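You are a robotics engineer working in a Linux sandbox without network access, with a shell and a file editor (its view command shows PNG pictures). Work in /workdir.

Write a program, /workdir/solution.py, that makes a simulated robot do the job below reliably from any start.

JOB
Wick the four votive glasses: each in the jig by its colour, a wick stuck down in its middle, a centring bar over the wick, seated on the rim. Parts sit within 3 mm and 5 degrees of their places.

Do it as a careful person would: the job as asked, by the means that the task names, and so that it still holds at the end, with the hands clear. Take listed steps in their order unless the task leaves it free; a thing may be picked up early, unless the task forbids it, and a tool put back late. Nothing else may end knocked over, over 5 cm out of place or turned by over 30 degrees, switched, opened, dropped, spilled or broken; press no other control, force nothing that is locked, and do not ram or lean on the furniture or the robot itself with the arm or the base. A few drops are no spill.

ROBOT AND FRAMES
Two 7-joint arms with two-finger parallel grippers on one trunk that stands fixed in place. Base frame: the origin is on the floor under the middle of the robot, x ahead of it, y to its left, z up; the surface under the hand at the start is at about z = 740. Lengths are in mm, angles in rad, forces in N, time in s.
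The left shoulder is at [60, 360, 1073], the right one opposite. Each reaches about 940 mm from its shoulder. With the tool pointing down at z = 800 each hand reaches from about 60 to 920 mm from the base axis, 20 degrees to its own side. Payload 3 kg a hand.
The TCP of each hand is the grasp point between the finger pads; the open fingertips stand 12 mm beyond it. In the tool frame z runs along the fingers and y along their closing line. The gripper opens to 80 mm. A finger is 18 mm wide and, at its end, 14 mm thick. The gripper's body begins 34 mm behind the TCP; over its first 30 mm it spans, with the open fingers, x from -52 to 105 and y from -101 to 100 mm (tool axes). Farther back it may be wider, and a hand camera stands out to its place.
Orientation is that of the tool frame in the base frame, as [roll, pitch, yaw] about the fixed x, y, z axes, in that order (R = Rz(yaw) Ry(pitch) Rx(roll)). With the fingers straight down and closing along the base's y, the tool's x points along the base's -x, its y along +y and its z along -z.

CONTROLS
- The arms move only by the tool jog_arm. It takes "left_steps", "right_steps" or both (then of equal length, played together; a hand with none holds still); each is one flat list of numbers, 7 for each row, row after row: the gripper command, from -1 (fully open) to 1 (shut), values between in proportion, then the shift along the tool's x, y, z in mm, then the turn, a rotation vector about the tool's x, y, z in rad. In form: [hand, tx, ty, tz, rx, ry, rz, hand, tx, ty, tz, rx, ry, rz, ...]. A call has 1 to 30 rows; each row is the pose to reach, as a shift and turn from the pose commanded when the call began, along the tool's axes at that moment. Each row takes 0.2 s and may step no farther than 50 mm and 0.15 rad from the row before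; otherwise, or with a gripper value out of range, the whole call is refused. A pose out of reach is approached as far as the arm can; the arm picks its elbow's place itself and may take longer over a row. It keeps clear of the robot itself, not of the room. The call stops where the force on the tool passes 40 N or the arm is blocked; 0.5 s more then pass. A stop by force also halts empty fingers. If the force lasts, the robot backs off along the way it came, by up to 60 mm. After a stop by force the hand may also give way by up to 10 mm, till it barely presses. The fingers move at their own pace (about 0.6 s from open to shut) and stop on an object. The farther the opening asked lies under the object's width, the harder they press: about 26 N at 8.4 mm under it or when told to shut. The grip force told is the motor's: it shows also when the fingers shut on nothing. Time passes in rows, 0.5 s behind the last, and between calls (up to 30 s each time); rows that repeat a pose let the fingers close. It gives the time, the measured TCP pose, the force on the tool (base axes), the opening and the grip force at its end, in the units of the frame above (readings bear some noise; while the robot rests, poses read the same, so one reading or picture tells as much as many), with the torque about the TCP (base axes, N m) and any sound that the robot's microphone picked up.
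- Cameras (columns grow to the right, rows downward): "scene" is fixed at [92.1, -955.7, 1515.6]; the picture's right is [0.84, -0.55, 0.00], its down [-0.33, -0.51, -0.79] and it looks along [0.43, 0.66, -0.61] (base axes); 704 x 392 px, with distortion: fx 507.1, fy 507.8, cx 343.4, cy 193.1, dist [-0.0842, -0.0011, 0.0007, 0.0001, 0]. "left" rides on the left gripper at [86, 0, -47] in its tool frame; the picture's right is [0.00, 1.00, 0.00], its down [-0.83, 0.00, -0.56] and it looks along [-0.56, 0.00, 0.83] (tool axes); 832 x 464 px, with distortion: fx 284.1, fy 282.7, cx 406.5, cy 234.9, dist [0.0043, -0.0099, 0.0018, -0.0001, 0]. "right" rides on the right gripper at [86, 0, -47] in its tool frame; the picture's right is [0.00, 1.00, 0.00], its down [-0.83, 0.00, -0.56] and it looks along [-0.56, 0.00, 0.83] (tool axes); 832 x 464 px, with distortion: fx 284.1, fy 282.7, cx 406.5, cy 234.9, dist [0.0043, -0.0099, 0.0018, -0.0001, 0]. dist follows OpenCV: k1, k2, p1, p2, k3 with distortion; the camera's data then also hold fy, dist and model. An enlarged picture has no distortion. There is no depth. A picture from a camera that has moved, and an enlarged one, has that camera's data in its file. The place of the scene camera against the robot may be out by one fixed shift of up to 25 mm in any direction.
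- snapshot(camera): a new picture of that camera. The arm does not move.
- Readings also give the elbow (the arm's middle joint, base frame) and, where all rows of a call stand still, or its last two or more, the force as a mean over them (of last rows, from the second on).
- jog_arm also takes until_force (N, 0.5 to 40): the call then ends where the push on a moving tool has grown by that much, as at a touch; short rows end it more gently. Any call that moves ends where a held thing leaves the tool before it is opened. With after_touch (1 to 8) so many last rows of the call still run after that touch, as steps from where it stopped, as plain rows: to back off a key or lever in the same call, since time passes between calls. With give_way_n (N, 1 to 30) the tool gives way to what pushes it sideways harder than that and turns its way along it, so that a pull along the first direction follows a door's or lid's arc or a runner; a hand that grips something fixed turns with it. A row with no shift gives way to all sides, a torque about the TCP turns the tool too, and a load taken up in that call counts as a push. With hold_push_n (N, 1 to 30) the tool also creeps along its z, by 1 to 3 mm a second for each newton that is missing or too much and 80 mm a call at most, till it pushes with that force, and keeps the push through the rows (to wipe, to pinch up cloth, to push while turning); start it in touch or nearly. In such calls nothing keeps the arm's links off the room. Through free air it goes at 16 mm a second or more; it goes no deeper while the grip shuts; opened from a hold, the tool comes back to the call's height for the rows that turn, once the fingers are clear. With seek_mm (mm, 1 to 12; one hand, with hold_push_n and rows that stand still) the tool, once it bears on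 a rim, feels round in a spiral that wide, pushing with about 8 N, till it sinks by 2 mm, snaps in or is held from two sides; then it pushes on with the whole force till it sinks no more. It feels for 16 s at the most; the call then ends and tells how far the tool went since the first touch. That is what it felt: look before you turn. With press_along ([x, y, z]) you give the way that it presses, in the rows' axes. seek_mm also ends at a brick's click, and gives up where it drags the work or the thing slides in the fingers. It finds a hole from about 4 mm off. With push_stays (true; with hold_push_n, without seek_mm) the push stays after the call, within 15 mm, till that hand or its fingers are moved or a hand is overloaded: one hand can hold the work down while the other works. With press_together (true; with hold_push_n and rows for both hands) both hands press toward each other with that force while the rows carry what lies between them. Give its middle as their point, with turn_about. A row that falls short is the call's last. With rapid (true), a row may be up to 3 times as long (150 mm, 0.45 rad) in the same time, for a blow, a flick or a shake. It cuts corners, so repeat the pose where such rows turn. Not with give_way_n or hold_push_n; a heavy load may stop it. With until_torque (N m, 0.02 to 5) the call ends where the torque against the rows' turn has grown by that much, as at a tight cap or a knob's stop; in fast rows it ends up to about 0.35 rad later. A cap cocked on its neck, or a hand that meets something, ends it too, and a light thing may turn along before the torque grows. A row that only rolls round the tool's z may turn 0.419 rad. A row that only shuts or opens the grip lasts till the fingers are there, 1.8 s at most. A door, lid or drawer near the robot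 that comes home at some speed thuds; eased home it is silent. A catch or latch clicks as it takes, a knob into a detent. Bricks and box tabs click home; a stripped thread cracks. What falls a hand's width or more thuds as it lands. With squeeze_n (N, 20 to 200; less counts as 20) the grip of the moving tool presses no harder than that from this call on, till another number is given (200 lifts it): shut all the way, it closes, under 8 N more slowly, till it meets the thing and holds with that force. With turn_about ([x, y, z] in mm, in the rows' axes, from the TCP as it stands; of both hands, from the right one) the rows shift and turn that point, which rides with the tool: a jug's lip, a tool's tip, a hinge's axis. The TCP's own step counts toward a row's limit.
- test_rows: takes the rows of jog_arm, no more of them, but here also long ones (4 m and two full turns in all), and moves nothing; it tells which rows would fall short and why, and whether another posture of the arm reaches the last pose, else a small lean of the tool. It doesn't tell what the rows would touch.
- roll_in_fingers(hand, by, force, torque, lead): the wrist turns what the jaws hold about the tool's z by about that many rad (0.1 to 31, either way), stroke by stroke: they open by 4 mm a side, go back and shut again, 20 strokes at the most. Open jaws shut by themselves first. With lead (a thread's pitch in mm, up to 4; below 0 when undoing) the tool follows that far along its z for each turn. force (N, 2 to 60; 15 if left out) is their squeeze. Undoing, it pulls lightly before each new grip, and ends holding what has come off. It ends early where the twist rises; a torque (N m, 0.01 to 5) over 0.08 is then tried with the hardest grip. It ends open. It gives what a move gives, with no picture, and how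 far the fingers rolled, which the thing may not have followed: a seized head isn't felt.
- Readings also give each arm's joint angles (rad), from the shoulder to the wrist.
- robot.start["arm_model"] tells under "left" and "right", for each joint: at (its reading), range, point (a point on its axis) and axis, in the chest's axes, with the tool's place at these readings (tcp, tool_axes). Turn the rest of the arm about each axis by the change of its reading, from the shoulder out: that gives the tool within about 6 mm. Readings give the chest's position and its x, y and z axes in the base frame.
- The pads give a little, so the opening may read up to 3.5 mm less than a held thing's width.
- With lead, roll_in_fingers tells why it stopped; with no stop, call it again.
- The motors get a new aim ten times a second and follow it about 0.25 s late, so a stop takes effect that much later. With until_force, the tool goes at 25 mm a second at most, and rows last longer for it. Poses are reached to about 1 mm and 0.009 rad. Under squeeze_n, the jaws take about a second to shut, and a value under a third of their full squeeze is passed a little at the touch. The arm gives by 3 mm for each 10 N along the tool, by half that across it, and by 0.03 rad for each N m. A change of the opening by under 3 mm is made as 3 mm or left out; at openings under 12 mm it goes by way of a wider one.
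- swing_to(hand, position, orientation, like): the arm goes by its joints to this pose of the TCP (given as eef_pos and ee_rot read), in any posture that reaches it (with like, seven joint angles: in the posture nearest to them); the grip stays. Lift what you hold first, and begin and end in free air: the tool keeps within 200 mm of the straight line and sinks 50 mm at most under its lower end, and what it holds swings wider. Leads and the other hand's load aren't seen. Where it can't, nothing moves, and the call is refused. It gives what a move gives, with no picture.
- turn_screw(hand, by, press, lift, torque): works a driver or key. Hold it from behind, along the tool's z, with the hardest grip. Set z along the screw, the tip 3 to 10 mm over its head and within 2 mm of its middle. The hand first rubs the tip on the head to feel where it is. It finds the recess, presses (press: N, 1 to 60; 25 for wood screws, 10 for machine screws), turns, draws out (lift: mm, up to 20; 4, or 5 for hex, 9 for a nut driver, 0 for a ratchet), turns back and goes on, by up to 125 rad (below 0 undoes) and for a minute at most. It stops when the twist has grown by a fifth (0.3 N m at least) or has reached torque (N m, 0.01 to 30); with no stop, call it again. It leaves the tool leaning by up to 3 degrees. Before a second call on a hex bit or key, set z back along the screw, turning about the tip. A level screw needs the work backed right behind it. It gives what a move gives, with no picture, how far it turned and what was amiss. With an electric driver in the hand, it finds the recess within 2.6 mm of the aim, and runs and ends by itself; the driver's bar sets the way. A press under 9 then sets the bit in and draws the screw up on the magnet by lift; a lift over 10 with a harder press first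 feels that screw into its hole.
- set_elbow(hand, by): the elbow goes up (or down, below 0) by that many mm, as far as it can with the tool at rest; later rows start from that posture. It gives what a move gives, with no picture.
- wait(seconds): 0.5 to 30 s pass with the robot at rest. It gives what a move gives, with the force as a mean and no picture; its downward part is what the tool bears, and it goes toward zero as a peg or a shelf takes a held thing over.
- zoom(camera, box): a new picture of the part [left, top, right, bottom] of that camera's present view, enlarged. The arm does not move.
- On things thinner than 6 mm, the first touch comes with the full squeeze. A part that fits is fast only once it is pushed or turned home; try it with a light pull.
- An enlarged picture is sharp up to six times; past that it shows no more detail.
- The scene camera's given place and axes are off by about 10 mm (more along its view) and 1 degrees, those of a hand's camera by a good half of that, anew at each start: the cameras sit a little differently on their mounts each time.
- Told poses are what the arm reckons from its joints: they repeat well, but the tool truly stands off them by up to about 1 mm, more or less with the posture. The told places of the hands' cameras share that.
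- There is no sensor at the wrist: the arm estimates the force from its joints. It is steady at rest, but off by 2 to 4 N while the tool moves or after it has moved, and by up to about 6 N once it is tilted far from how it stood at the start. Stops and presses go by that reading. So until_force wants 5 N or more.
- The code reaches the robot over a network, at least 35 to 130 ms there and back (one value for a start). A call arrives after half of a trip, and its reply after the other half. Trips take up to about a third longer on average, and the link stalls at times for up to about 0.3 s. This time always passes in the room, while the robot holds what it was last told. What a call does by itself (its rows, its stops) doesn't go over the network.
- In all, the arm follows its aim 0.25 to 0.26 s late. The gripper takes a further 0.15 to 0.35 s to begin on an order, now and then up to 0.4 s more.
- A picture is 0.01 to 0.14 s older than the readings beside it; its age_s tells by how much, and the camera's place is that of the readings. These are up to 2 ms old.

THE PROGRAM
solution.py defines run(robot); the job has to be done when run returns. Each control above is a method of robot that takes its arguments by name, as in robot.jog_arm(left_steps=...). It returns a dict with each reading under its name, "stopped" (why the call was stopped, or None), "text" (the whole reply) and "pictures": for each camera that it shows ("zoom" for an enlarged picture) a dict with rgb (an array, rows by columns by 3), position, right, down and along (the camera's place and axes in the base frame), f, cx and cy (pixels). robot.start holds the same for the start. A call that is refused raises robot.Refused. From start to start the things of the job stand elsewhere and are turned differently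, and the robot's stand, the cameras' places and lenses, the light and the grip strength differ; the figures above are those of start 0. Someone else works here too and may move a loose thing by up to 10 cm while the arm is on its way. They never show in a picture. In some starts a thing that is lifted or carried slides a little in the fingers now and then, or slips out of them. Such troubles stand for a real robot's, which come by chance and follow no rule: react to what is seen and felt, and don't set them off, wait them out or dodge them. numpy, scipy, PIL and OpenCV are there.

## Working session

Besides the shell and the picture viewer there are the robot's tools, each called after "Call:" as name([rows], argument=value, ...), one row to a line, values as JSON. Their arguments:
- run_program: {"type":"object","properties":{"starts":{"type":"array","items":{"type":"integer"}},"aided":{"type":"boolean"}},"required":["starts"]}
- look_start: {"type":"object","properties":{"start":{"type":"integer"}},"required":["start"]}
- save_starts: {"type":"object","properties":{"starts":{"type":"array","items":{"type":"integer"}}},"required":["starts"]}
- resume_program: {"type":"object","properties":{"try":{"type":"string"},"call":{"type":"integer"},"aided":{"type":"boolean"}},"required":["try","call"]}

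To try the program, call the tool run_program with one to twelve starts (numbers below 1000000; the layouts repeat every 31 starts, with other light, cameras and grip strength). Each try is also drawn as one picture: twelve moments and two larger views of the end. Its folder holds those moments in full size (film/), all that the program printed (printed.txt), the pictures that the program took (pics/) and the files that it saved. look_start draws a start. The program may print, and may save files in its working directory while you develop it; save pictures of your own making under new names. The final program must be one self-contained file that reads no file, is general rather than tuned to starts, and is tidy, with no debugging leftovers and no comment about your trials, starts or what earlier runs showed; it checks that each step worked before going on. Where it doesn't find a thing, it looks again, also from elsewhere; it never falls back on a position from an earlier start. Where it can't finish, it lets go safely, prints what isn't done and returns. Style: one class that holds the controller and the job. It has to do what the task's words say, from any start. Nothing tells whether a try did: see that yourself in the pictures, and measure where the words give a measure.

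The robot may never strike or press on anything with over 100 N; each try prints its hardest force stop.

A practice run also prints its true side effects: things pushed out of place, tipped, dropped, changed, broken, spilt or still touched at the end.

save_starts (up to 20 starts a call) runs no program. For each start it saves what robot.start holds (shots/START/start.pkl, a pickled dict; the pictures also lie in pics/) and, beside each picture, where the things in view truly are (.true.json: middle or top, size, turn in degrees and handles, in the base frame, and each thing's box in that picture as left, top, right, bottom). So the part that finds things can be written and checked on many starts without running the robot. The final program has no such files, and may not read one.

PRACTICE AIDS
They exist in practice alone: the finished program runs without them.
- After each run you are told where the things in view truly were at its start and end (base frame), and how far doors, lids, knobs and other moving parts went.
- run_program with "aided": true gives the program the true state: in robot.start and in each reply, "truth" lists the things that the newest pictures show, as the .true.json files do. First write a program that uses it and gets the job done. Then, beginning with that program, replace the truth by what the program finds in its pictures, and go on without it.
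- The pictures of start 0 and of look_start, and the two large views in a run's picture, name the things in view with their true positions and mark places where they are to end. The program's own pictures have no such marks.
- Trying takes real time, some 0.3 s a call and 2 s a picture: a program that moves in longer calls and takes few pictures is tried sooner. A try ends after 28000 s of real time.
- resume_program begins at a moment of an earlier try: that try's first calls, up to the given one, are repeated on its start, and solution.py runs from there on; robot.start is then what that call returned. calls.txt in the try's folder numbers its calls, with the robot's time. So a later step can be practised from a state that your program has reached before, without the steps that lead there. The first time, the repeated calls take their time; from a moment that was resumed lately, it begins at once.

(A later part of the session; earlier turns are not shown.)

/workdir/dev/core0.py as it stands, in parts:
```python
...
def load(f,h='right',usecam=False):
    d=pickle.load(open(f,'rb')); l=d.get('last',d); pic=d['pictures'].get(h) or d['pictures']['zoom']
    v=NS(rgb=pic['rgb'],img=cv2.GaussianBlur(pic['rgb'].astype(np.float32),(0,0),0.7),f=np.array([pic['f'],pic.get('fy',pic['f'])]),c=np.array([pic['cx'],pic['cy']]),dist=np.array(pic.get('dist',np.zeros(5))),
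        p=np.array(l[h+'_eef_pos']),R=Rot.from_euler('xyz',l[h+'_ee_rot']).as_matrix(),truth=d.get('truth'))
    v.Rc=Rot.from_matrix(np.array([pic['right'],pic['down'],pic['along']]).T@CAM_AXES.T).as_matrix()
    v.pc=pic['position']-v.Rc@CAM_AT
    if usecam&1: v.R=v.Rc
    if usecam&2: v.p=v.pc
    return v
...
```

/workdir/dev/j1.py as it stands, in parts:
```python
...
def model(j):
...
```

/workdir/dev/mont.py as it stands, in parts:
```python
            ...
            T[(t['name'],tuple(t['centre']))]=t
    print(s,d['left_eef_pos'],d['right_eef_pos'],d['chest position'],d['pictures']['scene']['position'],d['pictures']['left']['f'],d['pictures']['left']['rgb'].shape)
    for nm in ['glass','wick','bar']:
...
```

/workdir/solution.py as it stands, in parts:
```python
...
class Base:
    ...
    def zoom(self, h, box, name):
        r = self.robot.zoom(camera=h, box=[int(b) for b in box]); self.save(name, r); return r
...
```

```bash
cd /workdir; mkdir -p src; cat > src/p1.py <<'E'
"""Wick four votive glasses: glasses into the jig, then the wicks, then the centring bars.

Lengths are in mm and angles in rad. A hand's pose is [x, y, z, yaw, lean]: with yaw and
lean at zero the fingers point down and close along the base's y, and lean turns them about
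their closing line, away from the hand camera. A thing has a frame (R, p) in the middle of
its underside, with z up when it stands.
"""
import itertools
from types import SimpleNamespace as Record

import cv2
import numpy as np
from scipy.optimize import least_squares, linear_sum_assignment
from scipy.spatial.transform import Rotation

HANDS = ("left", "right")
UP = np.array([0.0, 0.0, 1.0])
TABLE_Z = 740.0
WORK_CENTRE, WORK_HALF = (650.0, -230.0), (370.0, 690.0)

JIG_HALF, JIG_HEIGHT = (49.0, 168.0), 22.0
POCKET_X, POCKET_YS, POCKET_FLOOR = 8.0, (-126.0, -42.0, 42.0, 126.0), 8.0
DOT_X, DOT_RADIUS = -36.0, 8.4
GLASS_RADIUS, GLASS_BORE, GLASS_HEIGHT, GLASS_FLOOR = 27.0, 24.0, 62.0, 6.0
WICK_RADIUS, WICK_HEIGHT, TAB_RADIUS, TAB_HEIGHT = 1.5, 92.0, 10.0, 1.2
BAR_HALF, BAR_HEIGHT, BAR_BOSS, SLOT_HALF = (36.0, 9.0), 16.0, 4.0, (6.0, 2.5)
BOARD_HEIGHT = 4.0
LEAFLET_HALF, LEAFLET_LENGTH, LEAFLET_LEAN, LEAFLET_DEPTH = 210.0, 302.0, 0.51, 195.0

# Tints: log(red / green) and log(blue / green), less those of the table.
TINTS = {"yellow": (0.24, -0.51), "blue": (-0.13, 0.29),
         "pink": (0.36, 0.11), "green": (-0.22, -0.15)}

CAMERA_AT = np.array([86.0, 0.0, -47.5])
CAMERA_AXES = np.array([[0.0, 1.0, 0.0], [-0.8268, 0.0, -0.5625], [-0.5625, 0.0, 0.8268]]).T
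FULL_OPENING = 80.0


# ---------------------------------------------------------------- geometry

def unit(v):
    return v / (np.linalg.norm(v, axis=-1, keepdims=True) + 1e-9)


def wrap(angle, period=2 * np.pi):
    return (angle + period / 2) % period - period / 2


def turn(axis, angles):
    """Rotation matrices about one axis."""
    return Rotation.from_rotvec(np.multiply.outer(angles, axis)).as_matrix()


def heading(R):
    return np.arctan2(R[1, 0], R[0, 0])


def tool_axes(poses):
    """The tool's orientation for one pose or many."""
    poses = np.asarray(poses)
    c, s = np.cos(poses[..., 3]), np.sin(poses[..., 3])
    cl, sl = np.cos(poses[..., 4]), np.sin(poses[..., 4])
    return np.stack([np.stack([-cl * c, -cl * s, -sl], -1), np.stack([-s, c, 0 * c], -1),
                     np.stack([sl * c, sl * s, -cl], -1)], -1)


def raised(pose, by):
    return pose + np.multiply.outer(by, [0, 0, 1, 0, 0])


def grid(*axes):
    return np.stack(np.meshgrid(*axes, indexing="ij"), -1)


# ---------------------------------------------------------------- outlines
# An outline lists a thing's visible edges as rows of [point, tangent] in its own frame,
# for a camera at `eye` in that frame.

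def circle(x, y, z, radius, count):
    a = np.linspace(0, 2 * np.pi, count, endpoint=False)
    return np.c_[x + radius * np.cos(a), y + radius * np.sin(a), z + 0 * a,
                 -np.sin(a), np.cos(a), 0 * a]


def line(start, end, count):
    along = np.subtract(end, start)
    points = start + np.outer((np.arange(count) + 1) / (count + 1), along)
    return np.c_[points, np.tile(unit(along), (count, 1))]


def rectangle(half, z, counts):
    x, y = half
    return np.vstack([line((-x, k * y, z), (x, k * y, z), counts[0]) for k in (-1, 1)]
                     + [line((k * x, -y, z), (k * x, y, z), counts[1]) for k in (-1, 1)])


def flanks(eye, radius, low, high, count):
    """The two silhouette lines of an upright cylinder."""
    distance = np.hypot(eye[0], eye[1])
    if distance < radius + 15:
        return np.empty((0, 6))
    angles = np.arctan2(eye[1], eye[0]) + np.array([-1, 1]) * np.arccos(radius / distance)
    return np.vstack([line((x, y, low), (x, y, high), count)
                      for x, y in radius * np.c_[np.cos(angles), np.sin(angles)]])


def rim_outline(eye):
    return np.vstack([circle(0, 0, GLASS_HEIGHT, r, 48) for r in (GLASS_RADIUS, GLASS_BORE)])


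def glass_outline(eye):
    foot = circle(0, 0, 0.5, GLASS_RADIUS, 48)
    foot = foot[((eye[:2] - foot[:, :2]) * foot[:, :2]).sum(1) > 0]
    return np.vstack([rim_outline(eye), foot, flanks(eye, GLASS_RADIUS, 0, GLASS_HEIGHT, 12)])


def tab_outline(eye):
    return circle(0, 0, TAB_HEIGHT, TAB_RADIUS, 40)


def wick_outline(eye):
    return np.vstack([tab_outline(eye), flanks(eye, WICK_RADIUS, 6, WICK_HEIGHT, 16)])


def wick_end_outline(eye):
    return np.vstack([circle(0, 0, WICK_HEIGHT, WICK_RADIUS, 8),
                      flanks(eye, WICK_RADIUS, WICK_HEIGHT - 22, WICK_HEIGHT, 12)])


def bar_outline(eye):
    lower = rectangle(BAR_HALF, BAR_BOSS, (20, 6))
    outward = np.sign(lower[:, :2]) * np.abs(lower[:, [4, 3]])
    facing = (unit(eye - lower[:, :3])[:, :2] * outward).sum(1) > 0.1
    lower[np.abs(lower[:, 0]) < 19, 2] = 0
    return np.vstack([rectangle(BAR_HALF, BAR_HEIGHT, (20, 8)), lower[facing],
                      rectangle(SLOT_HALF, BAR_HEIGHT, (8, 5))])


def jig_outline(eye):
    return np.vstack([rectangle(JIG_HALF, JIG_HEIGHT, (44, 16))]
                     + [circle(DOT_X, y, JIG_HEIGHT, DOT_RADIUS, 24) for y in POCKET_YS])


def leaflet_outline(eye):
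    """The card's border and ruled panels; its frame is in the middle of its lower edge."""
    def at(y, t):
        return t * np.sin(LEAFLET_LEAN), y, 2 + t * np.cos(LEAFLET_LEAN)
    return np.vstack([line(at(-LEAFLET_HALF, t), at(LEAFLET_HALF, t), 20) for t in (0, 140)]
                     + [line(at(y, 0), at(y, 270), 10)
                        for y in (-LEAFLET_HALF, -67.3, 67.3, LEAFLET_HALF)])


# ---------------------------------------------------------------- camera
# A view is a picture with the tool's frame (R, p) and the record of its camera. The
# camera's `mount` is its shift and turn away from the nominal place on the hand.

def tool_frame_of(picture):
    axes = np.array([picture["right"], picture["down"], picture["along"]]).T
    R = Rotation.from_matrix(axes @ CAMERA_AXES.T).as_matrix()
    return R, np.asarray(picture["position"]) - R @ CAMERA_AT


def make_view(picture, camera, opening):
    R, p = tool_frame_of(picture)
    image = cv2.GaussianBlur(np.asarray(picture["rgb"], np.float32), (0, 0), 0.8)
    view = Record(R=R, p=p + camera.offset, camera=camera, image=image, blurred={},
                  focal=np.array([picture["f"], picture.get("fy", picture["f"])]),
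                  centre=np.array([picture["cx"], picture["cy"]]),
                  distortion=picture.get("dist", np.zeros(5)))
    log = np.log(image + 8)
    view.colour = np.dstack([log[..., 0] - log[..., 1], log[..., 2] - log[..., 1], log[..., 1]])

    # Edge directions as doubled angles, of a length that saturates for clear edges.
    gx, gy = (cv2.Sobel(image, cv2.CV_32F, *d, scale=1 / 8) for d in ((1, 0), (0, 1)))
    xx, yy, xy = (gx * gx).sum(2), (gy * gy).sum(2), (gx * gy).sum(2)
    grain = max(3.0, 5 * float(np.median((xx + yy)[::4, ::4])))
    view.edges = np.dstack([xx - yy, 2 * xy]) / (xx + yy + grain)[..., None]
    view.faint = np.sqrt(grain)

    view.clear = np.zeros(image.shape[:2], np.float32)
    view.clear[4:-4, 4:-4] = 1
    sections = [(13, -0.3, 15), (-7, -0.3, 15), (-24, 7, 25), (-36, 7, 25)]
    for side, part in itertools.product((-1, 1), zip(sections, sections[1:])):
        corners = [(x, side * (opening / 2 + y), z)
                   for z, *ys in part for y in ys for x in (-10.5, 10.5)]
        pixels = project(view, view.p + np.array(corners) @ R.T)
        cv2.fillConvexPoly(view.clear, cv2.convexHull(pixels.astype(np.int32)), 0)
    view.edges *= view.clear[..., None]
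    return view


def eye_of(view):
    return view.p + view.R @ (CAMERA_AT + view.camera.mount[:3])


def project(view, points):
    axes = view.R @ CAMERA_AXES @ Rotation.from_rotvec(view.camera.mount[3:]).as_matrix()
    q = (points - eye_of(view)) @ axes
    depth = np.maximum(q[..., 2], 1.0)
    x, y = np.clip(q[..., 0] / depth, -9, 9), np.clip(q[..., 1] / depth, -9, 9)
    if np.any(view.distortion):
        k1, k2, p1, p2, k3 = view.distortion
        r = np.minimum(x * x + y * y, 4.0)
        gain = 1 + r * (k1 + r * (k2 + r * k3))
        x, y = (x * gain + 2 * p1 * x * y + p2 * (r + 2 * x * x),
                y * gain + 2 * p2 * x * y + p1 * (r + 2 * y * y))
    return np.stack([x, y], -1) * view.focal + view.centre


def sample(layer, pixels):
    """A picture layer's values at a two-dimensional array of pixels; zero outside it."""
    return cv2.remap(layer, pixels.astype(np.float32), None, cv2.INTER_LINEAR)


def level_grid(centre, half, step, z):
    xs, ys = (c + np.arange(-h, h + step / 2, step) for c, h in zip(centre, half))
    return grid(xs, ys, [z])[:, :, 0]


def colours_at(view, points):
    """Tints and log brightness against the table's, and whether the points are in sight."""
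    pixels = project(view, points)
    seen = sample(view.clear, pixels)
    return (sample(view.colour, pixels) - view.camera.table) * seen[..., None], seen


def table_colour(view):
    pixels = project(view, level_grid(WORK_CENTRE, (200, 450), 5, TABLE_Z))
    return np.median(sample(view.colour, pixels)[sample(view.clear, pixels) > 0.9], axis=0)


def ramp(value, low, high):
    return np.clip((value - low) / (high - low), 0, 1).astype(np.float32)


def likeness(colours, tint):
    """From 0 to 1: how well colours match a tint, which glare may have paled."""
    length = np.linalg.norm(tint)
    along = colours[..., :2] @ np.array(tint) / length
    across = np.abs(colours[..., :2] @ np.array([-tint[1], tint[0]])) / length
    return (ramp(along, 0.2 * length, 0.5 * length)
            * ramp(np.arctan2(across, along), 0.55, 0.3))


def peaks(score, least, apart, most):
    """Indices of the highest peaks of a map, at least `apart` cells from each other."""
    score, found = score.astype(np.float32), []
    while len(found) < most and score.max() > least:
        i, j = np.unravel_index(score.argmax(), score.shape)
        found.append((i, j))
        cv2.circle(score, (int(j), int(i)), int(apart), -1.0, -1)
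    return found


def mean_over(layer, mask):
    return cv2.filter2D(layer, -1, (mask / mask.sum()).astype(np.float32),
                        borderType=cv2.BORDER_CONSTANT)


# ---------------------------------------------------------------- fitting outlines

def image_outline(view, outline, R, p):
    """Pixels and edge normals of an outline, for one frame or many."""
    R = np.swapaxes(R, -1, -2)
    points = outline[:, :3] @ R + p[..., None, :]
    pixels = project(view, points)
    along = unit(project(view, points + 0.2 * outline[:, 3:] @ R) - pixels)
    return pixels, along[..., ::-1] * (1, -1)


def agreement(view, outline, R, p, blur):
    """For many frames: how well each outline point lies along an edge, and if it is in sight."""
    blur = round(min(max(blur, 0.5), 8.0) * 2) / 2
    if blur not in view.blurred:
        view.blurred[blur] = cv2.GaussianBlur(view.edges, (0, 0), blur)
    pixels, n = image_outline(view, outline, R, p)
    field = sample(view.blurred[blur], pixels)
    return (field[..., 0] * (n[..., 0] ** 2 - n[..., 1] ** 2)
            + field[..., 1] * 2 * n[..., 0] * n[..., 1]), sample(view.clear, pixels)


def nearest_edges(view, outline, R, p, reach):
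    """The outline's points that have an edge within `reach` pixels, with edge and normal."""
    pixels, normals = image_outline(view, outline, R, p)
    steps = np.arange(-reach - 1, reach + 1.01, 0.5)
    across = pixels[:, None] + steps[:, None] * normals[:, None]
    along = (normals[:, ::-1] * (1, -1))[:, None]
    profile = sum(sample(view.image, across + k * along) for k in (-1.3, 0, 1.3)) / 3
    slope = np.linalg.norm(profile[:, 2:] - profile[:, :-2], axis=2)
    before, here, after = slope[:, :-2], slope[:, 1:-1], slope[:, 2:]
    strength = here * ((here > before) & (here >= after) & (here > view.faint))
    best = (np.sqrt(strength) * np.exp(-(steps[2:-2] / reach) ** 2)).argmax(1)
    at = np.arange(len(best)), best
    bend = np.minimum(before[at] - 2 * here[at] + after[at], -1e-6)
    shift = steps[2:-2][best] + 0.25 * (before[at] - after[at]) / bend
    good = (strength[at] > 0) & (sample(view.clear, across).min(1) > 0.9)
    return outline[good, :3], (pixels + shift[:, None] * normals)[good], normals[good]


def scale_at(view, point):
    """Pixels to the mm at a point."""
    return view.focal[0] / np.linalg.norm(point - eye_of(view))


def outline_in(view, shape, R, p):
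    return shape((eye_of(view) - p) @ R)


def refine(views, shape, frame, x, spread, reaches):
    """Least-squares fit of an outline to the edges near it; `frame` maps x to (R, p)."""
    for reach in reaches:
        R, p = frame(x)
        found = [nearest_edges(v, outline_in(v, shape, R, p), R, p, reach) for v in views]

        def misses(y):
            R, p = frame(y)
            return np.concatenate([((project(v, points @ R.T + p) - edges) * normals).sum(1)
                                   for v, (points, edges, normals) in zip(views, found)]
                                  + [y / spread])
        x = least_squares(misses, x, loss="cauchy", f_scale=reach / 4, x_scale=spread,
                          max_nfev=15).x
    return x


def support(views, shape, R, p):
    """From 0 to 1: how much of an outline the pictures bear out."""
    parts = [agreement(v, outline_in(v, shape, R, p), R[None], p[None], 0.5) for v in views]
    score, seen = (np.hstack(part) for part in zip(*parts))
    return score.sum() / max(seen.sum(), 0.5 * seen.size)


def fit(views, shape, frame, spans, steps):
    """Search x within `spans` for the frame in which an outline fits best, then refine it."""
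    trials = grid(*[np.arange(-round(s / d), round(s / d) + 1) * d
                    for s, d in zip(spans, steps)]).reshape(-1, len(spans))
    R, p = frame(np.zeros(len(spans)))
    score = -0.03 * ((trials / spans) ** 2).mean(1)
    for view in views:
        outline, blur = outline_in(view, shape, R, p), 0.5 * steps[0] * scale_at(view, p)
        for i in range(0, len(trials), 2000):
            chunk = slice(i, i + 2000)
            score[chunk] += agreement(view, outline, *frame(trials[chunk]), blur)[0].mean(1)
    reach = np.clip(1.2 * steps[0] * max(scale_at(v, p) for v in views), 2.5, 7)
    x = refine(views, shape, frame, trials[score.argmax()], np.array(spans, float),
               (reach, 2.5, 2))
    R, p = frame(x)
    return Record(R=R, p=p, x=x, support=support(views, shape, R, p))


def standing(p, yaw=0.0):
    """Frames of an upright thing, by x = [shift in x, shift in y] and, if given, its turn."""
    def frame(x):
        angle = yaw + (x[..., 2] if x.shape[-1] > 2 else 0 * x[..., 0])
        return turn(UP, angle), p + x[..., :2] @ np.eye(3)[:2]
    return frame
E
cat > src/p2.py <<'E'


# ---------------------------------------------------------------- finding things

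def best_oblongs(layer, half, border, step, yaw_count):
    """For each cell: how well the layer fills an oblong but not its border, and at what yaw."""
    size = int((np.hypot(*half) + border[1]) / step)
    offsets = grid(*[np.arange(-size, size + 1) * step] * 2)
    yaws = np.linspace(-np.pi / 2, np.pi / 2, yaw_count, endpoint=False)
    scores = []
    for yaw in yaws:
        beyond = (np.abs(offsets @ turn(UP, yaw)[:2, :2]) - half).max(-1)
        inside, around = beyond <= 0, (beyond > border[0]) & (beyond <= border[1])
        kernel = (inside / inside.sum() - around / around.sum()).astype(np.float32)
        scores.append(cv2.filter2D(layer, -1, kernel, borderType=cv2.BORDER_REPLICATE))
    return np.max(scores, 0), yaws[np.argmax(scores, 0)]


def find_dot(view, near):
    """The centre of the round spot near a point, and how much it differs from all around it."""
    points = level_grid(near, (30, 30), 1, near[2])
    colours, seen = colours_at(view, points)
    tints = cv2.GaussianBlur(colours[..., :2], (0, 0), 1.5)
    middle = cv2.GaussianBlur(colours[..., :2], (0, 0), 4)
    ring = np.round(circle(0, 0, 0, DOT_RADIUS + 2.5, 12)[:, :2]).astype(int)
    contrast = np.min([np.linalg.norm(np.roll(tints, shift, (0, 1)) - middle, axis=2)
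                       * np.roll(seen, shift, (0, 1)) for shift in ring], 0) * seen
    inner = contrast[12:-12, 12:-12]
    i, j = np.unravel_index(inner.argmax(), inner.shape)
    return points[i + 12, j + 12], inner[i, j]


def find_jig(view, centre=WORK_CENTRE, half=WORK_HALF):
    """The wooden jig's rough frame and those of its dots that show, or None."""
    points = level_grid(centre, half, 4, TABLE_Z + JIG_HEIGHT)
    colours, _ = colours_at(view, points)
    wood = ramp(colours[..., 0] - colours[..., 1], 0.12, 0.27) * ramp(colours[..., 0], 0.05, 0.12)
    score, yaws = best_oblongs(wood, JIG_HALF, (0, 24), 4, 60)
    for at in peaks(score, 0.4, 30, 3):
        p = points[at] - JIG_HEIGHT * UP
        ways = []
        for yaw in (yaws[at], yaws[at] + np.pi):
            spots = [find_dot(view, p + turn(UP, yaw) @ (DOT_X, y, JIG_HEIGHT)) for y in POCKET_YS]
            dots = {i: project(view, spot) for i, (spot, contrast) in enumerate(spots)
                    if contrast > 0.08}
            ways.append(Record(R=turn(UP, yaw), p=p, dots=dots,
                               contrast=sum(contrast for _, contrast in spots)))
        jig = max(ways, key=lambda way: way.contrast)
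        if len(jig.dots) >= 2:
            return jig
    return None


def calibrate(sightings):
    """Set a camera's mount from (view, rough jig) pairs; gives the jig as that hand finds it."""
    views = [view for view, _ in sightings]
    camera, first = views[0].camera, sightings[0][1]
    place = standing(first.p, heading(first.R))
    spread = np.array([50, 50, 0.3, 10, 10, 10, 0.02, 0.02, 0.02])

    def frame(x):
        camera.mount = x[3:].copy()
        return place(x[:3])

    def dot_misses(x):
        R, p = frame(x)
        return np.concatenate([project(view, p + R @ (DOT_X, POCKET_YS[i], JIG_HEIGHT)) - pixel
                               for view, jig in sightings for i, pixel in jig.dots.items()]
                              + [x / spread])
    x = least_squares(dot_misses, np.zeros(9), loss="soft_l1", x_scale=spread).x
    R, p = frame(refine(views, jig_outline, frame, x, spread, (5, 3, 2, 2)))
    return Record(R=R, p=p, support=min(support([v], jig_outline, R, p) for v in views))


def dot_colours(views, jig):
    """The colours' names in the order of the pockets."""
    spots = np.array([circle(DOT_X, y, JIG_HEIGHT, 3, 8)[:, :3] for y in POCKET_YS])
    tints = sum(colours_at(view, spots @ jig.R.T + jig.p)[0].sum(1) for view in views)[:, :2]
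    _, order = linear_sum_assignment(-unit(tints) @ unit(np.array(list(TINTS.values()))).T)
    return [list(TINTS)[k] for k in order]


def find_leaflet(views, jig):
    """The leaflet that stands behind the jig."""
    frame = standing(jig.p + (220, 0, 0))
    rough = fit(views[:1], leaflet_outline, frame, (170, 300, 0.42), (10, 10, 0.06))
    return fit(views, leaflet_outline, standing(rough.p, heading(rough.R)),
               (15, 15, 0.06), (3, 3, 0.015))


def find_glasses(view):
    rims = level_grid(WORK_CENTRE, WORK_HALF, 2, TABLE_Z + GLASS_HEIGHT)
    at_rim, _ = colours_at(view, rims)
    at_waist, _ = colours_at(view, rims - 45 * UP)
    radius = np.linalg.norm(grid(*[np.arange(-40, 41, 2)] * 2), axis=-1)
    disc, ring = radius < GLASS_RADIUS, (radius > GLASS_RADIUS + 2) & (radius < 38)
    for colour, tint in TINTS.items():
        like = likeness(at_rim, tint)
        score = (0.7 * mean_over(like, disc) + 0.3 * mean_over(likeness(at_waist, tint), disc)
                 - 0.8 * mean_over(like, ring))
        for at in peaks(score, 0.25, 25, 3):
            glass = fit([view], glass_outline, standing(rims[at] - GLASS_HEIGHT * UP),
                        (16, 16), (2, 2))
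            if glass.support > 0.45:
                yield Record(kind="glass", colour=colour, R=glass.R, p=glass.p,
                             merit=glass.support * score[at])


def find_wicks(view):
    feet = level_grid(WORK_CENTRE, WORK_HALF, 1.5, TABLE_Z + BOARD_HEIGHT)
    pixels = project(view, feet + TAB_HEIGHT * UP)

    def facing(field, direction):
        x, y = np.moveaxis(unit(direction), -1, 0).astype(np.float32)
        return field[..., 0] * (y * y - x * x) - field[..., 1] * 2 * x * y

    # A round tab on the board with a stem that runs straight up from its middle.
    field, (per_x, per_y) = sample(view.edges, pixels), np.gradient(pixels, axis=(0, 1))
    tab = 0
    for x, y, _, tx, ty, _ in circle(0, 0, 0, TAB_RADIUS / 1.5, 16)[:8]:
        edge = facing(field, tx * per_x + ty * per_y)
        tab = tab + sum(np.roll(edge, (round(k * x), round(k * y)), (0, 1)) for k in (-1, 1)) / 16
    feet = np.array([feet[at] for at in peaks(tab, 0.3, 4, 60)]).reshape(-1, 3)
    stem = line((0, 0, 10), (0, 0, WICK_HEIGHT), 16)
    for foot in feet:
        upright = agreement(view, stem, np.eye(3), foot[None], 2.5 * scale_at(view, foot))[0]
        if np.median(upright) > 0.1:
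            wick = fit([view], wick_outline, standing(foot), (3, 3), (1, 1))
            if wick.support > 0.45:
                yield Record(kind="wick", colour=None, R=wick.R, p=wick.p, merit=wick.support)


def bar_likeness(colours):
    """From 0 to 1: how much colours look like the bars' dark brown."""
    return (ramp(colours[..., 0], 0.08, 0.18) * ramp(colours[..., 1], 0.16, 0.08)
            * ramp(colours[..., 2], 0.25, 0.0))


def find_bars(view):
    points = level_grid(WORK_CENTRE, WORK_HALF, 2, TABLE_Z + 10)
    score, yaws = best_oblongs(bar_likeness(colours_at(view, points)[0]), BAR_HALF, (7, 15), 2, 24)
    for at in peaks(score, 0.5, 11, 10):
        bar = fit([view], bar_outline, standing(points[at] - 10 * UP, yaws[at]),
                  (9, 9, 0.2), (1.5, 1.5, 0.05))
        if bar.support > 0.45:
            yield Record(kind="bar", colour=None, R=bar.R, p=bar.p, merit=bar.support * score[at])
E
cat > dev/t_start.py <<'E'
exec(open('src/p1.py').read()); exec(open('src/p2.py').read())
import pickle,glob,json,time
np.set_printoptions(precision=2,suppress=True,linewidth=200)
for s in list(range(31))+list(range(101,121)):
    d=pickle.load(open(f'shots/{s}/start.pkl','rb')); h='right'
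    cam=Record(offset=np.zeros(3),mount=np.zeros(6)); v=make_view(d['pictures'][h],cam,80); cam.table=table_colour(v)
    t=time.time(); j=find_jig(v)
    if j is None: print(s,'NO JIG'); continue
    J=calibrate([(v,j)]); l=find_leaflet([v],J)
    T=[t for c in ('scene','left','right') for t in json.load(open(f'shots/{s}/pics/000_{c}.true.json'))['things'] if t['name']=='leaflet']
    e=((l.p+l.R[:,0]*95)[:2]-T[0]['centre'][:2]).round() if T else np.zeros(2)
    if s<31 or l.support<0.4 or abs(e).max()>20: print(s,J.p[:2].round(),len(j.dots),round(J.support,2),''.join(c[0] for c in dot_colours([v],J)),'L',(l.p-J.p)[:2].round(),round(l.support,2),e if T else '',end=' | ' if s%2==0 else '\n')
print(time.time()-t)
E
python3 dev/t_start.py
```

```text
0 [ 612. -257.] 4 0.86 ybpg L [221. -72.] 0.88  | 1 [ 604. -199.] 4 0.9 ybpg L [206. 103.] 0.73 [-9.  0.]
2 [ 615. -254.] 4 0.91 ybpg L [226. -55.] 0.78 [2. 0.] | 3 [ 659. -146.] 4 0.86 ybpg L [192.  67.] 0.81 
4 [ 669. -154.] 4 0.73 ybpg L [217. 134.] 0.61  | 5 [ 616. -155.] 4 0.91 ybpg L [157.  20.] 0.77 [ 5. -0.]
6 [ 605. -260.] 4 0.91 ybpg L [150.  52.] 0.72 [-9. -5.] | 7 [ 613. -205.] 4 0.89 ybpg L [179.  83.] 0.71 [ 2. -3.]
8 [ 720. -205.] 4 0.85 ybpg L [196.  74.] 0.85  | 9 [ 660. -151.] 4 0.87 ybpg L [237.  34.] 0.75 [-2. -1.]
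10 [ 622. -151.] 4 0.9 ybpg L [ 251. -104.] 0.76 [10.  2.] | 11 [ 612. -148.] 4 0.89 ybpg L [156.  28.] 0.86 [2. 4.]
12 [ 663. -104.] 4 0.8 ybpg L [197. -91.] 0.75  | 13 [ 609. -209.] 4 0.88 ybpg L [226.  -2.] 0.79 
14 [ 667. -205.] 4 0.88 ybpg L [144.  22.] 0.74 [2. 2.] | 15 [ 614. -261.] 4 0.8 ybpg L [183.  36.] 0.7 [ 2. -8.]
16 [ 624. -207.] 4 0.89 ybpg L [255.  58.] 0.81  | 17 [ 669. -149.] 4 0.9 ybpg L [ 223. -111.] 0.75 [6. 3.]
18 [ 665. -202.] 4 0.84 ybpg L [209.  77.] 0.75  | 19 [ 614. -158.] 4 0.92 ybpg L [230.  95.] 0.84 
20 [ 615. -256.] 4 0.88 ybpg L [ 214. -102.] 0.88 [ 5. -3.] | 21 [ 613. -100.] 4 0.9 ybpg L [183.  37.] 0.78 [1. 2.]
22 [ 613. -153.] 4 0.9 ybpg L [236.  51.] 0.83 [ 1. -3.] | 23 [ 663. -101.] 4 0.94 ybpg L [210.  85.] 0.84 [-2.  5.]
24 [ 714. -296.] 4 0.83 ybpg L [192. 119.] 0.79  | 25 [ 615. -159.] 4 0.92 ybpg L [207. -31.] 0.79 [ 1. -8.]
26 [ 616. -303.] 4 0.91 ybpg L [115.  -4.] 0.86 [ 3. -2.] | 27 [ 616. -304.] 4 0.91 ybpg L [191.  58.] 0.77 [ 3. -0.]
28 [613. -99.] 4 0.91 ybpg L [242.  19.] 0.78 [1. 1.] | 29 [ 675. -148.] 4 0.92 ybpg L [236. -21.] 0.82 [14.  6.]
30 [ 611. -203.] 4 0.86 ybpg L [204.  22.] 0.65 [-3. -3.] | 0.5446734428405762
```

```bash
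cd /workdir; cat > src/p3.py <<'E'


# ---------------------------------------------------------------- reach and clearance

def arm_measures(model, chest):
    points, axes = np.array(model["point"]), np.array(model["axis"])
    forearm = points[4] - points[3]
    return Record(shoulder=points[1] + chest, upper=np.linalg.norm(points[3] - points[1]),
                  fore=np.linalg.norm(forearm), bend=np.arccos(abs(unit(forearm) @ axes[4])),
                  crank=np.linalg.norm(points[6] - points[5]),
                  hand=np.linalg.norm(model["tcp"] - points[6]),
                  roll_sign=-np.sign(axes[6] @ model["tool_axes"][2]), roll_range=model["range"][6])


def posture(arm, poses):
    """Wrist, elbow and spare reach of an arm with its elbow up, and whether the poses suit it."""
    def dot(a, b):
        return (a * b).sum(-1, keepdims=True)
    axes = tool_axes(poses)
    ahead, fingers = -axes[..., 0], axes[..., 2]
    flange = poses[:, :3] - arm.hand * fingers
    forearm = unit(flange - arm.shoulder)
    for _ in range(6):
        out = unit(forearm - fingers * dot(forearm, fingers))
        wrist = flange - arm.crank * out
        span = wrist - arm.shoulder
        length, way = np.sqrt(dot(span, span)), unit(span)
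        above = unit(UP - way * way[:, 2:])
        angle = np.arccos(np.clip((arm.fore ** 2 + length ** 2 - arm.upper ** 2)
                                  / (2 * arm.fore * length), -1, 1))
        forearm = np.cos(angle + arm.bend) * way - np.sin(angle + arm.bend) * above
    plain = poses[:, 3] - np.arctan2(span[:, 1], span[:, 0])
    roll = np.arctan2(dot(np.cross(ahead, out), fingers), dot(ahead, out))[:, 0]
    roll = arm.roll_sign * (plain + wrap(roll - plain))
    spare = arm.upper + arm.fore - length[:, 0]
    return Record(wrist=wrist, hinge=np.cross(fingers, out), spare=spare, roll=roll,
                  elbow=wrist - arm.fore * (np.cos(angle) * way - np.sin(angle) * above),
                  possible=(spare > 2) & (length[:, 0] > 230) & (dot(forearm, fingers)[:, 0] < 0.97)
                  & (roll > arm.roll_range[0] + 0.2) & (roll < arm.roll_range[1] - 0.2))


def balls(xs, ys, zs, radius):
    return grid(xs, ys, zs, [radius]).reshape(-1, 4).astype(float)


def hand_balls(opening):
    """Rows of [x, y, z, radius] in the tool frame that wrap the fingers, hand and camera."""
    sides = np.array([-1, 1])
    return np.vstack([
        balls((-4.5, 4.5), np.outer(sides, opening / 2 + np.array([4.5, 9.5])).ravel(), (-2, 7), 5.5),
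        balls((-4, 4), sides * (opening / 2 + 14), (-13,), 7),
        balls((-4, 4), sides * (opening / 2 + 17), (-26,), 9),
        balls((-10, 10), np.linspace(-90, 90, 11), (-49, -72, -96), 16),
        balls((-40,), (-8, 8), (-60, -75), 17),
        [(91, 0, -69, 26), (65, 0, -83, 12), (42, 0, -93, 12)],
        balls((0,), (-72, 72), (-135,), 28),
        balls((0,), (0,), (-140, -195, -250), 52)])


def thing_balls(kind):
    """The same for a thing, in its own frame."""
    if kind == "glass":
        rings = np.vstack([circle(0, 0, z, GLASS_RADIUS - 5, 14)[:, :3] for z in (5, 31, 57)])
        return np.c_[rings, np.full(len(rings), 6.0)]
    if kind == "wick":
        return np.vstack([balls((-6, 6), (-6, 6), (3,), 4), balls((0,), (0,), range(15, 92, 15), 3)])
    return balls(np.linspace(-30, 30, 7), (-3, 3), (6, 10), 7)


def gaps_to_block(points, block):
    """Distances to a block that stands on the table: an oblong grown by a radius, with a top."""
    local = (points - block.p) @ turn(UP, block.yaw)
    beyond = np.abs(local[..., :2]) - block.half
    aside = (np.linalg.norm(np.maximum(beyond, 0), axis=-1) + np.minimum(beyond.max(-1), 0)
             - block.radius)
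    over = points[..., 2] - block.top
    gaps = np.where((aside > 0) & (over > 0), np.hypot(aside, over), np.maximum(aside, over))
    if block.lean:
        before = (local[..., 2] * np.sin(block.lean)
                  - (local[..., 0] + block.half[0]) * np.cos(block.lean))
        gaps = np.maximum(gaps, before - block.radius)
    return gaps


def make_block(p, yaw, half, radius, height, lean=0.0):
    return Record(p=p, yaw=yaw, half=np.array(half), radius=radius, top=p[2] + height, lean=lean)


def blocks_of(thing):
    if thing.kind == "glass":
        return [make_block(thing.p, 0, (0, 0), GLASS_RADIUS, GLASS_HEIGHT)]
    if thing.kind == "wick":
        return [make_block(thing.p, 0, (0, 0), 4, WICK_HEIGHT)]
    return [make_block(thing.p, heading(thing.R), BAR_HALF, 0, BAR_HEIGHT)]


def grasps(thing):
    """Ways to take a thing, in groups of one width: poses, opening and a cost for each pose."""
    leans = np.radians(np.arange(-45, 36, 2.5))
    yaws = np.radians(np.arange(-270, 271, 10.0))

    def group(width, opening, yaws, point, cost=0.0, tips_at=None):
        poses = grid([0], [0], [0], yaws, leans).reshape(-1, 5)
        poses[:, :3] = point - PAD_AT[2] * tool_axes(poses)[..., 2]
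        if tips_at is not None:
            poses[:, 2] = tips_at + 12 * np.cos(poses[:, 4]) + 7 * np.abs(np.sin(poses[:, 4]))
        return Record(width=width, opening=opening, poses=poses, cost=cost)

    if thing.kind == "glass":
        point = thing.p + (GLASS_HEIGHT - 13) * UP
        return [group(2 * GLASS_RADIUS, 72, yaws, point)]
    if thing.kind == "wick":
        return [group(2 * WICK_RADIUS, 24, yaws, thing.p + (WICK_HEIGHT - 15) * UP)]
    along = heading(thing.R) + np.pi * np.arange(-2, 3)
    across = [group(2 * BAR_HALF[1], opening, along, thing.p + shift * thing.R[:, 0],
                    cost + abs(shift) / 25, thing.p[2] + BAR_BOSS + 2.2)
              for shift in (0, -14, 14) for opening, cost in ((34, 0.0), (26, 0.3))]
    return across + [group(2 * BAR_HALF[0], FULL_OPENING, along + np.pi / 2, thing.p, 1.5,
                           thing.p[2] + BAR_BOSS)]
E
sed -i 's/^FULL_OPENING = 80.0/FULL_OPENING = 80.0\nPAD_AT = np.array([0.0, 0.0, 3.0])\n\nHOME = {"left": (390, 370, 1060, 0, 0), "right": (390, -500, 1060, 0, 0)}\nLOOKOUTS = {"left": [(410, 90, 1080, 0, 0), (610, 110, 1040, 0, 0)],\n            "right": [(450, -260, 1090, 0, 0), (620, -540, 1035, 0, -0.15), (440, -560, 1035, 0, -0.15)]}/' src/p1.py
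cat > src/p4.py <<'E'


# ---------------------------------------------------------------- the job

class Setback(Exception):
    """A step did not work out; the job looks again and retries it."""


class VotiveJob:
    """Drives both arms and wicks the four glasses."""

    def __init__(self, robot):
        self.robot = robot
        self.reading = start = robot.start
        self.arms = {}
        for hand in HANDS:
            arm = self.arms[hand] = arm_measures(start["arm_model"][hand], start["chest position"])
            arm.R, arm.p = self.measured(hand)
            arm.opening, arm.held, arm.jig = self.width(hand), None, None
            picture = robot.snapshot(camera=hand)["pictures"][hand]
            arm.camera = Record(offset=arm.p - tool_frame_of(picture)[1], mount=np.zeros(6))
        self.jig = self.leaflet = None
        self.loose = []
        self.pockets = []

    # ------------------------------------------------------------ moving

    def measured(self, hand):
        return (Rotation.from_euler("xyz", self.reading[f"{hand}_ee_rot"]).as_matrix(),
                np.array(self.reading[f"{hand}_eef_pos"], float))

    def width(self, hand):
        return self.reading[f"{hand}_gripper_width"]

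    def pose(self, hand):
        """The pose that the hand is commanded to, with its yaw counted as the wrist is wound."""
        arm = self.arms[hand]
        span = arm.p - arm.shoulder
        wound = (np.arctan2(span[1], span[0])
                 + arm.roll_sign * self.reading[f"{hand}_joint angles"][6])
        yaw = wound + wrap(np.arctan2(-arm.R[0, 1], arm.R[1, 1]) - wound)
        return np.r_[arm.p, yaw, np.arctan2(-arm.R[2, 0], -arm.R[2, 2])]

    def jog(self, hand, poses, **options):
        """Run through poses, one a row; gives the reason if the arm was stopped."""
        arm = self.arms[hand]
        grip = np.clip(1 - 2 * arm.opening / FULL_OPENING, -1, 1)
        poses = np.array(poses)
        while len(poses):
            turned = np.abs(poses[:30, 3:] - poses[0, 3:]).sum(1)
            batch, poses = np.split(poses, [np.count_nonzero(np.maximum.accumulate(turned) < 2.7)])
            rows = np.c_[np.full(len(batch), grip), (batch[:, :3] - arm.p) @ arm.R,
                         Rotation.from_matrix(arm.R.T @ tool_axes(batch)).as_rotvec()]
            self.reading = self.robot.jog_arm(**{f"{hand}_steps": rows.ravel().tolist()}, **options)
            self.track(hand, batch[-1])
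            if self.reading["stopped"]:
                return self.reading["stopped"]
        return None

    def track(self, hand, asked):
        """Rows count from the commanded pose, which the readings tell only with some scatter."""
        arm, (R, p) = self.arms[hand], self.measured(hand)
        shift = p - asked[:3]
        twist = Rotation.from_matrix(R @ tool_axes(asked).T).as_rotvec()
        arm.p = p if self.reading["stopped"] or np.linalg.norm(shift) > 3 else asked[:3] + shift / 2
        arm.R = R if np.linalg.norm(twist) > 0.025 else (
            Rotation.from_rotvec(twist / 5).as_matrix() @ tool_axes(asked))

    def rows_through(self, hand, corners, step):
        """Poses along straight lines through the corners, easing in and out."""
        path = np.vstack([self.pose(hand), corners])
        legs = np.diff(path, axis=0)
        effort = np.maximum(np.linalg.norm(legs[:, :3], axis=1) / step,
                            np.linalg.norm(legs[:, 3:], axis=1) / 0.13)
        marks = np.r_[0, np.cumsum(effort)]
        pace = np.r_[0.5, np.ones(max(int(np.ceil(marks[-1])) - 1, 0)), 0.5]
        at = np.cumsum(pace) / pace.sum() * marks[-1]
        return np.stack([np.interp(at, marks, column) for column in path.T], 1)

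    def move(self, hand, corners, step=20.0):
        rows = self.rows_through(hand, corners, step)
        stopped = self.jog(hand, np.vstack([rows, rows[-1]]))
        self.check_hold(hand)
        if stopped:
            raise Setback(f"the {hand} arm was stopped: {stopped}")
        if np.linalg.norm(self.measured(hand)[1] - rows[-1, :3]) > 5:
            raise Setback(f"the {hand} arm fell short")

    def lower(self, hand, depth, force=7.0):
        """Go straight down, at most by `depth`; tells whether something was touched."""
        rows = self.rows_through(hand, raised(self.pose(hand), -depth), 3.0)
        stopped = self.jog(hand, rows, until_force=force)
        self.check_hold(hand)
        return bool(stopped)

    def press(self, hand, force, **options):
        """Push straight down for a moment and ease off again; gives the push that was felt."""
        arm, pose = self.arms[hand], self.pose(hand)
        self.jog(hand, [pose] * 8, hold_push_n=force, press_along=(-arm.R[2]).tolist(), **options)
        push = self.reading[f"{hand}_contact_force"][2]
        resting = np.r_[self.measured(hand)[1], pose[3:]]
        if not options:
            resting[:2] = pose[:2]
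        arm.p = resting[:3] - 0.45 * push * UP
        self.jog(hand, self.rows_through(hand, resting, 3.0))
        self.check_hold(hand)
        return push

    def set_opening(self, hand, opening):
        self.arms[hand].opening = opening
        self.jog(hand, [self.pose(hand)] * 2)
        for _ in range(3):
            if (self.reading[f"{hand}_gripper_force"] > 5 if opening == 0
                    else abs(self.width(hand) - opening) < 3.5):
                return
            self.jog(hand, [self.pose(hand)] * 3)

    def blocks(self, without=()):
        things = self.loose + [t for pocket in self.pockets for t in pocket.parts.values()]
        found = [block for t in things if not any(t is w for w in without) for block in blocks_of(t)]
        if self.jig:
            found.append(make_block(self.jig.p, heading(self.jig.R), JIG_HALF, 0, JIG_HEIGHT))
            found.append(make_block(self.jig.p, heading(self.jig.R), (14, JIG_HALF[1] + 24), 0, 8))
        if self.leaflet:
            R, p = self.leaflet.R, self.leaflet.p
            found.append(make_block(p + R[:, 0] * LEAFLET_DEPTH / 2, heading(R),
                                    (LEAFLET_DEPTH / 2, LEAFLET_HALF), 4,
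                                    LEAFLET_LENGTH * np.cos(LEAFLET_LEAN) + 6, LEAFLET_LEAN))
        return found

    def clearance(self, hand, poses, opening, without=(), held=None):
        """For each pose, the least gap of hand, forearm and held thing to all else."""
        stance, shape = posture(self.arms[hand], poses), hand_balls(opening)
        fingertips = shape[:, 2] > -5
        if held:
            extra = thing_balls(held.kind)
            shape = np.vstack([shape, np.c_[extra[:, :3] @ held.R.T + held.p, extra[:, 3]]])
        limb = [stance.wrist + k * stance.hinge for k in (-45, 45)]
        limb += [stance.wrist + k * (stance.elbow - stance.wrist) for k in (0.2, 0.4, 0.6)]
        centres = np.concatenate([shape[:, :3] @ np.swapaxes(tool_axes(poses), 1, 2)
                                  + poses[:, None, :3], np.stack(limb, 1)], 1)
        radii = np.r_[shape[:, 3], np.full(len(limb), 66.0)]
        gaps = centres[..., 2] - TABLE_Z
        gaps[:, np.flatnonzero(fingertips)] += 20
        for block in self.blocks(without):
            gaps = np.minimum(gaps, gaps_to_block(centres, block))
        return (gaps - radii).min(1)

    def costs(self, hand, poses, opening, without=()):
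        """How awkward each pose is for a hand; infinite where it is out of reach or collides."""
        arm, stance = self.arms[hand], posture(self.arms[hand], poses)
        span = poses[:, :2] - arm.shoulder[:2]
        twist = np.abs(poses[:, 3] - np.arctan2(span[:, 1], span[:, 0]))
        cost = 3 * np.abs(poses[:, 4]) + 0.25 * twist + 0.04 * np.maximum(18 - stance.spare, 0)
        cost[~stance.possible] = np.inf
        worth = np.flatnonzero(stance.possible)
        if len(worth):
            gaps = self.clearance(hand, poses[worth], opening, without)
            cost[worth] += np.where(gaps < 1.5, np.inf, 0.1 * np.maximum(10 - gaps, 0))
        return cost

    def travel(self, hand, goal):
        """Go to a pose, rising on the way as far as the things in between call for."""
        arm, start, goal = self.arms[hand], self.pose(hand), np.array(goal, float)
        if np.abs((goal - start) * (1, 1, 1, 100, 100)).max() < 2:
            return
        count = 3 + int(max(np.linalg.norm(goal[:2] - start[:2]) / 10,
                            np.linalg.norm(goal[3:] - start[3:]) / 0.08))
        path = np.linspace(start, goal, count)
        opening = max(arm.opening, self.width(hand))
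        if not arm.held and np.linalg.norm(goal[:2] - start[:2]) > 30:
            path[:, 2] = np.maximum(path[:, 2], TABLE_Z + WICK_HEIGHT + 45)
        low = np.arange(count)
        for _ in range(60):
            low = low[self.clearance(hand, path[low], opening, held=arm.held) < 13]
            if not len(low):
                break
            path[low, 2] += 5
        heights = np.max([np.pad(path[:, 2], 2, "edge")[k:k + count] for k in range(5)], 0)
        path[:, 2] = np.minimum(np.maximum.accumulate(heights),
                                np.maximum.accumulate(heights[::-1])[::-1])
        if path[0, 2] > start[2] + 5 and start[2] < TABLE_Z + 130:
            self.move(hand, path[0], 15.0 if arm.held else 30.0)
        self.move(hand, np.vstack([path, goal]), 24.0 if arm.held else 40.0)

    def make_way_for(self, hand):
        other = HANDS[1 - HANDS.index(hand)]
        self.travel(other, HOME[other])

    # ------------------------------------------------------------ looking

    def look(self, hand, around=None, margin=40.0):
        """A view from a hand's camera: all of it, or enlarged round some points."""
        camera = self.arms[hand].camera
        if around is None:
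            picture = self.robot.snapshot(camera=hand)["pictures"][hand]
            camera.wide = make_view(picture, camera, self.width(hand))
            return camera.wide
        R, p = self.measured(hand)
        wide, around = Record(**{**vars(camera.wide), "R": R, "p": p}), np.atleast_2d(around)
        pixels = project(wide, around)
        pad = np.array([[margin * scale_at(wide, point)] for point in around])
        size = np.array(wide.image.shape[1::-1])
        low = np.clip((pixels - pad).min(0), 0, size - 80)
        high = np.clip((pixels + pad).max(0), low + 80, size)
        box = [int(k) for k in (*low, *high)]
        return make_view(self.robot.zoom(camera=hand, box=box)["pictures"]["zoom"], camera,
                         self.width(hand))

    def look_from(self, hand, pose):
        self.make_way_for(hand)
        self.travel(hand, pose)
        if self.width(hand) < FULL_OPENING - 4:
            self.set_opening(hand, FULL_OPENING)
        return self.look(hand)

    def find_fixtures(self):
        """Find the jig and the leaflet, and calibrate both cameras on the jig."""
        for shift in ((0, 0), (100, 150), (100, -200), (-60, 200)):
            view = self.look_from("right", np.add(LOOKOUTS["right"][0], (*shift, 0, 0, 0)))
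            view.camera.table = table_colour(view)
            rough = find_jig(view)
            if rough:
                break
        else:
            raise Setback("the jig was not found")
        self.jig = calibrate([(view, rough)])
        self.leaflet = find_leaflet([view], self.jig)
        views = self.calibrate_camera("right")
        self.jig = self.arms["right"].jig
        self.leaflet = find_leaflet([view], self.jig)
        self.pockets = [Record(y=y, colour=colour, parts={})
                        for y, colour in zip(POCKET_YS, dot_colours([view] + views, self.jig))]
        view = self.look_from("left", LOOKOUTS["left"][0])
        view.camera.table = table_colour(view)
        self.calibrate_camera("left")

    def calibrate_camera(self, hand):
        """Look at the jig with the hand turned three ways, and find how the camera sits."""
        arm, sightings = self.arms[hand], []
        span = (self.jig.p - arm.shoulder)[:2]
        bearing = np.arctan2(span[1], span[0])
        for height, swing in ((170, 1.15), (210, 0.9), (250, 1.3)):
            arm.camera.mount = np.zeros(6)
            for back, rise, yaw in ((20, 0, -swing), (50, -30, 0), (20, 0, swing)):
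                at = arm.shoulder[:2] + unit(span) * min(np.linalg.norm(span) - back, 770)
                view = self.look_from(hand, (*at, TABLE_Z + height + rise, bearing + yaw, 0))
                rough = find_jig(view, self.jig)
                if rough:
                    sightings.append((view, rough))
            if len(sightings) >= 3:
                arm.jig = calibrate(sightings)
                if arm.jig.support > 0.5:
                    return [view for view, _ in sightings]
                sightings = []
        raise Setback(f"the {hand} camera could not be calibrated on the jig")

    def survey(self, hands=HANDS, shift=(0, 0)):
        """Look over the table and list the things that are not in the jig yet."""
        views = [self.look_from(hand, np.add(pose, (*shift, 0, 0, 0)))
                 for hand in hands for pose in LOOKOUTS[hand]]
        found = []
        for view, finder in itertools.product(views, (find_glasses, find_wicks, find_bars)):
            for thing in finder(view):
                thing.merit *= np.sqrt(scale_at(view, thing.p))
                found.append(thing)
        placed = [t for pocket in self.pockets for t in pocket.parts.values()]
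        things = []
        for thing in sorted(found, key=lambda t: -t.merit):
            twins = [t for t in things if t.kind == thing.kind
                     and np.linalg.norm((t.p - thing.p)[:2]) < (40 if t.kind == "glass" else 16)]
            if twins:
                twins[0].merit += thing.merit
            elif not self.on_fixture(thing.p):
                things.append(thing)
        self.loose = []
        for thing in sorted(things, key=lambda t: -t.merit):
            alike = [t for t in self.loose + placed
                     if (t.kind, t.colour) == (thing.kind, thing.colour)]
            if len(alike) < (1 if thing.colour else 4):
                self.loose.append(thing)

    def on_fixture(self, point):
        jig = np.abs((point - self.jig.p) @ self.jig.R)
        card = (point - self.leaflet.p) @ self.leaflet.R
        return all(jig[:2] < JIG_HALF) or (card[0] > 0 and abs(card[1]) < LEAFLET_HALF)

    def sight(self, view, thing, span=12.0):
        """Measure a thing anew near where it was seen last; tells whether it is there."""
        if thing.kind == "bar":
            found = fit([view], bar_outline, standing(thing.p, heading(thing.R)),
                        (span, span, 0.12), (1.2, 1.2, 0.04))
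        else:
            shape = glass_outline if thing.kind == "glass" else wick_outline
            found = fit([view], shape, standing(thing.p), (span, span), (1, 1))
        if found.support < 0.5:
            return False
        thing.R, thing.p = found.R, found.p
        return True

    def sight_held(self, view, held):
        """Measure how a thing sits in the fingers, where it can slide and swing."""
        def frame(x):
            swing = turn((0, 1, 0), x[..., 2])
            p = PAD_AT + swing @ (held.p - PAD_AT) + x[..., [0, 3, 1]]
            return view.R @ swing @ held.R, view.p + p @ view.R.T
        shape, spans, steps = {
            "glass": (glass_outline, (6, 12, 0.25, 0.9), (1.5, 1.5, 0.04, 2)),
            "wick": (wick_outline, (0.49, 12, 0.3, 0.9), (1, 1.5, 0.012, 2)),
            "bar": (bar_outline, (12, 6, 0.25, 0.9), (1.2, 1.2, 0.04, 2))}[held.kind]
        found = fit([view], shape, frame, spans, steps)
        if found.support < 0.45:
            raise Setback(f"the {held.kind} has shifted too far in the fingers")
        held.R, held.p = view.R.T @ found.R, (found.p - view.p) @ view.R

    # ------------------------------------------------------------ taking and leaving

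    def best_grasp(self, hand, thing):
        best = None
        for group in grasps(thing):
            cost = self.costs(hand, group.poses, group.opening, [thing]) + group.cost
            if cost.min() < (best.cost if best else np.inf):
                best = Record(pose=group.poses[cost.argmin()], cost=cost.min(),
                              width=group.width, opening=group.opening)
        return best

    def pick(self, hand, thing):
        arm = self.arms[hand]
        self.make_way_for(hand)
        hover = 38 if thing.kind == "bar" else 46
        for looks in range(4):
            grasp = self.best_grasp(hand, thing)
            if grasp is None:
                raise Setback(f"the {hand} hand cannot get at a {thing.kind}")
            above = raised(grasp.pose, hover)
            if looks and np.abs((above - self.pose(hand)) * (1, 1, 1, 30, 30)).max() < 7:
                break
            self.travel(hand, above)
            if abs(self.width(hand) - grasp.opening) > 3:
                self.set_opening(hand, grasp.opening)
            view = self.look(hand, [thing.p, grasp.pose[:3]], 30 if thing.kind == "wick" else 48)
            if not self.sight(view, thing):
                raise Setback(f"a {thing.kind} is no longer where it was seen")
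        self.move(hand, raised(above, -14))
        if self.lower(hand, hover - 14, 8.0) and self.pose(hand)[2] > grasp.pose[2] + 2:
            raise Setback(f"the fingers met something beside a {thing.kind}")
        self.set_opening(hand, 0)
        if not max(grasp.width - 4, 0.4) < self.width(hand) < grasp.width + 1.5:
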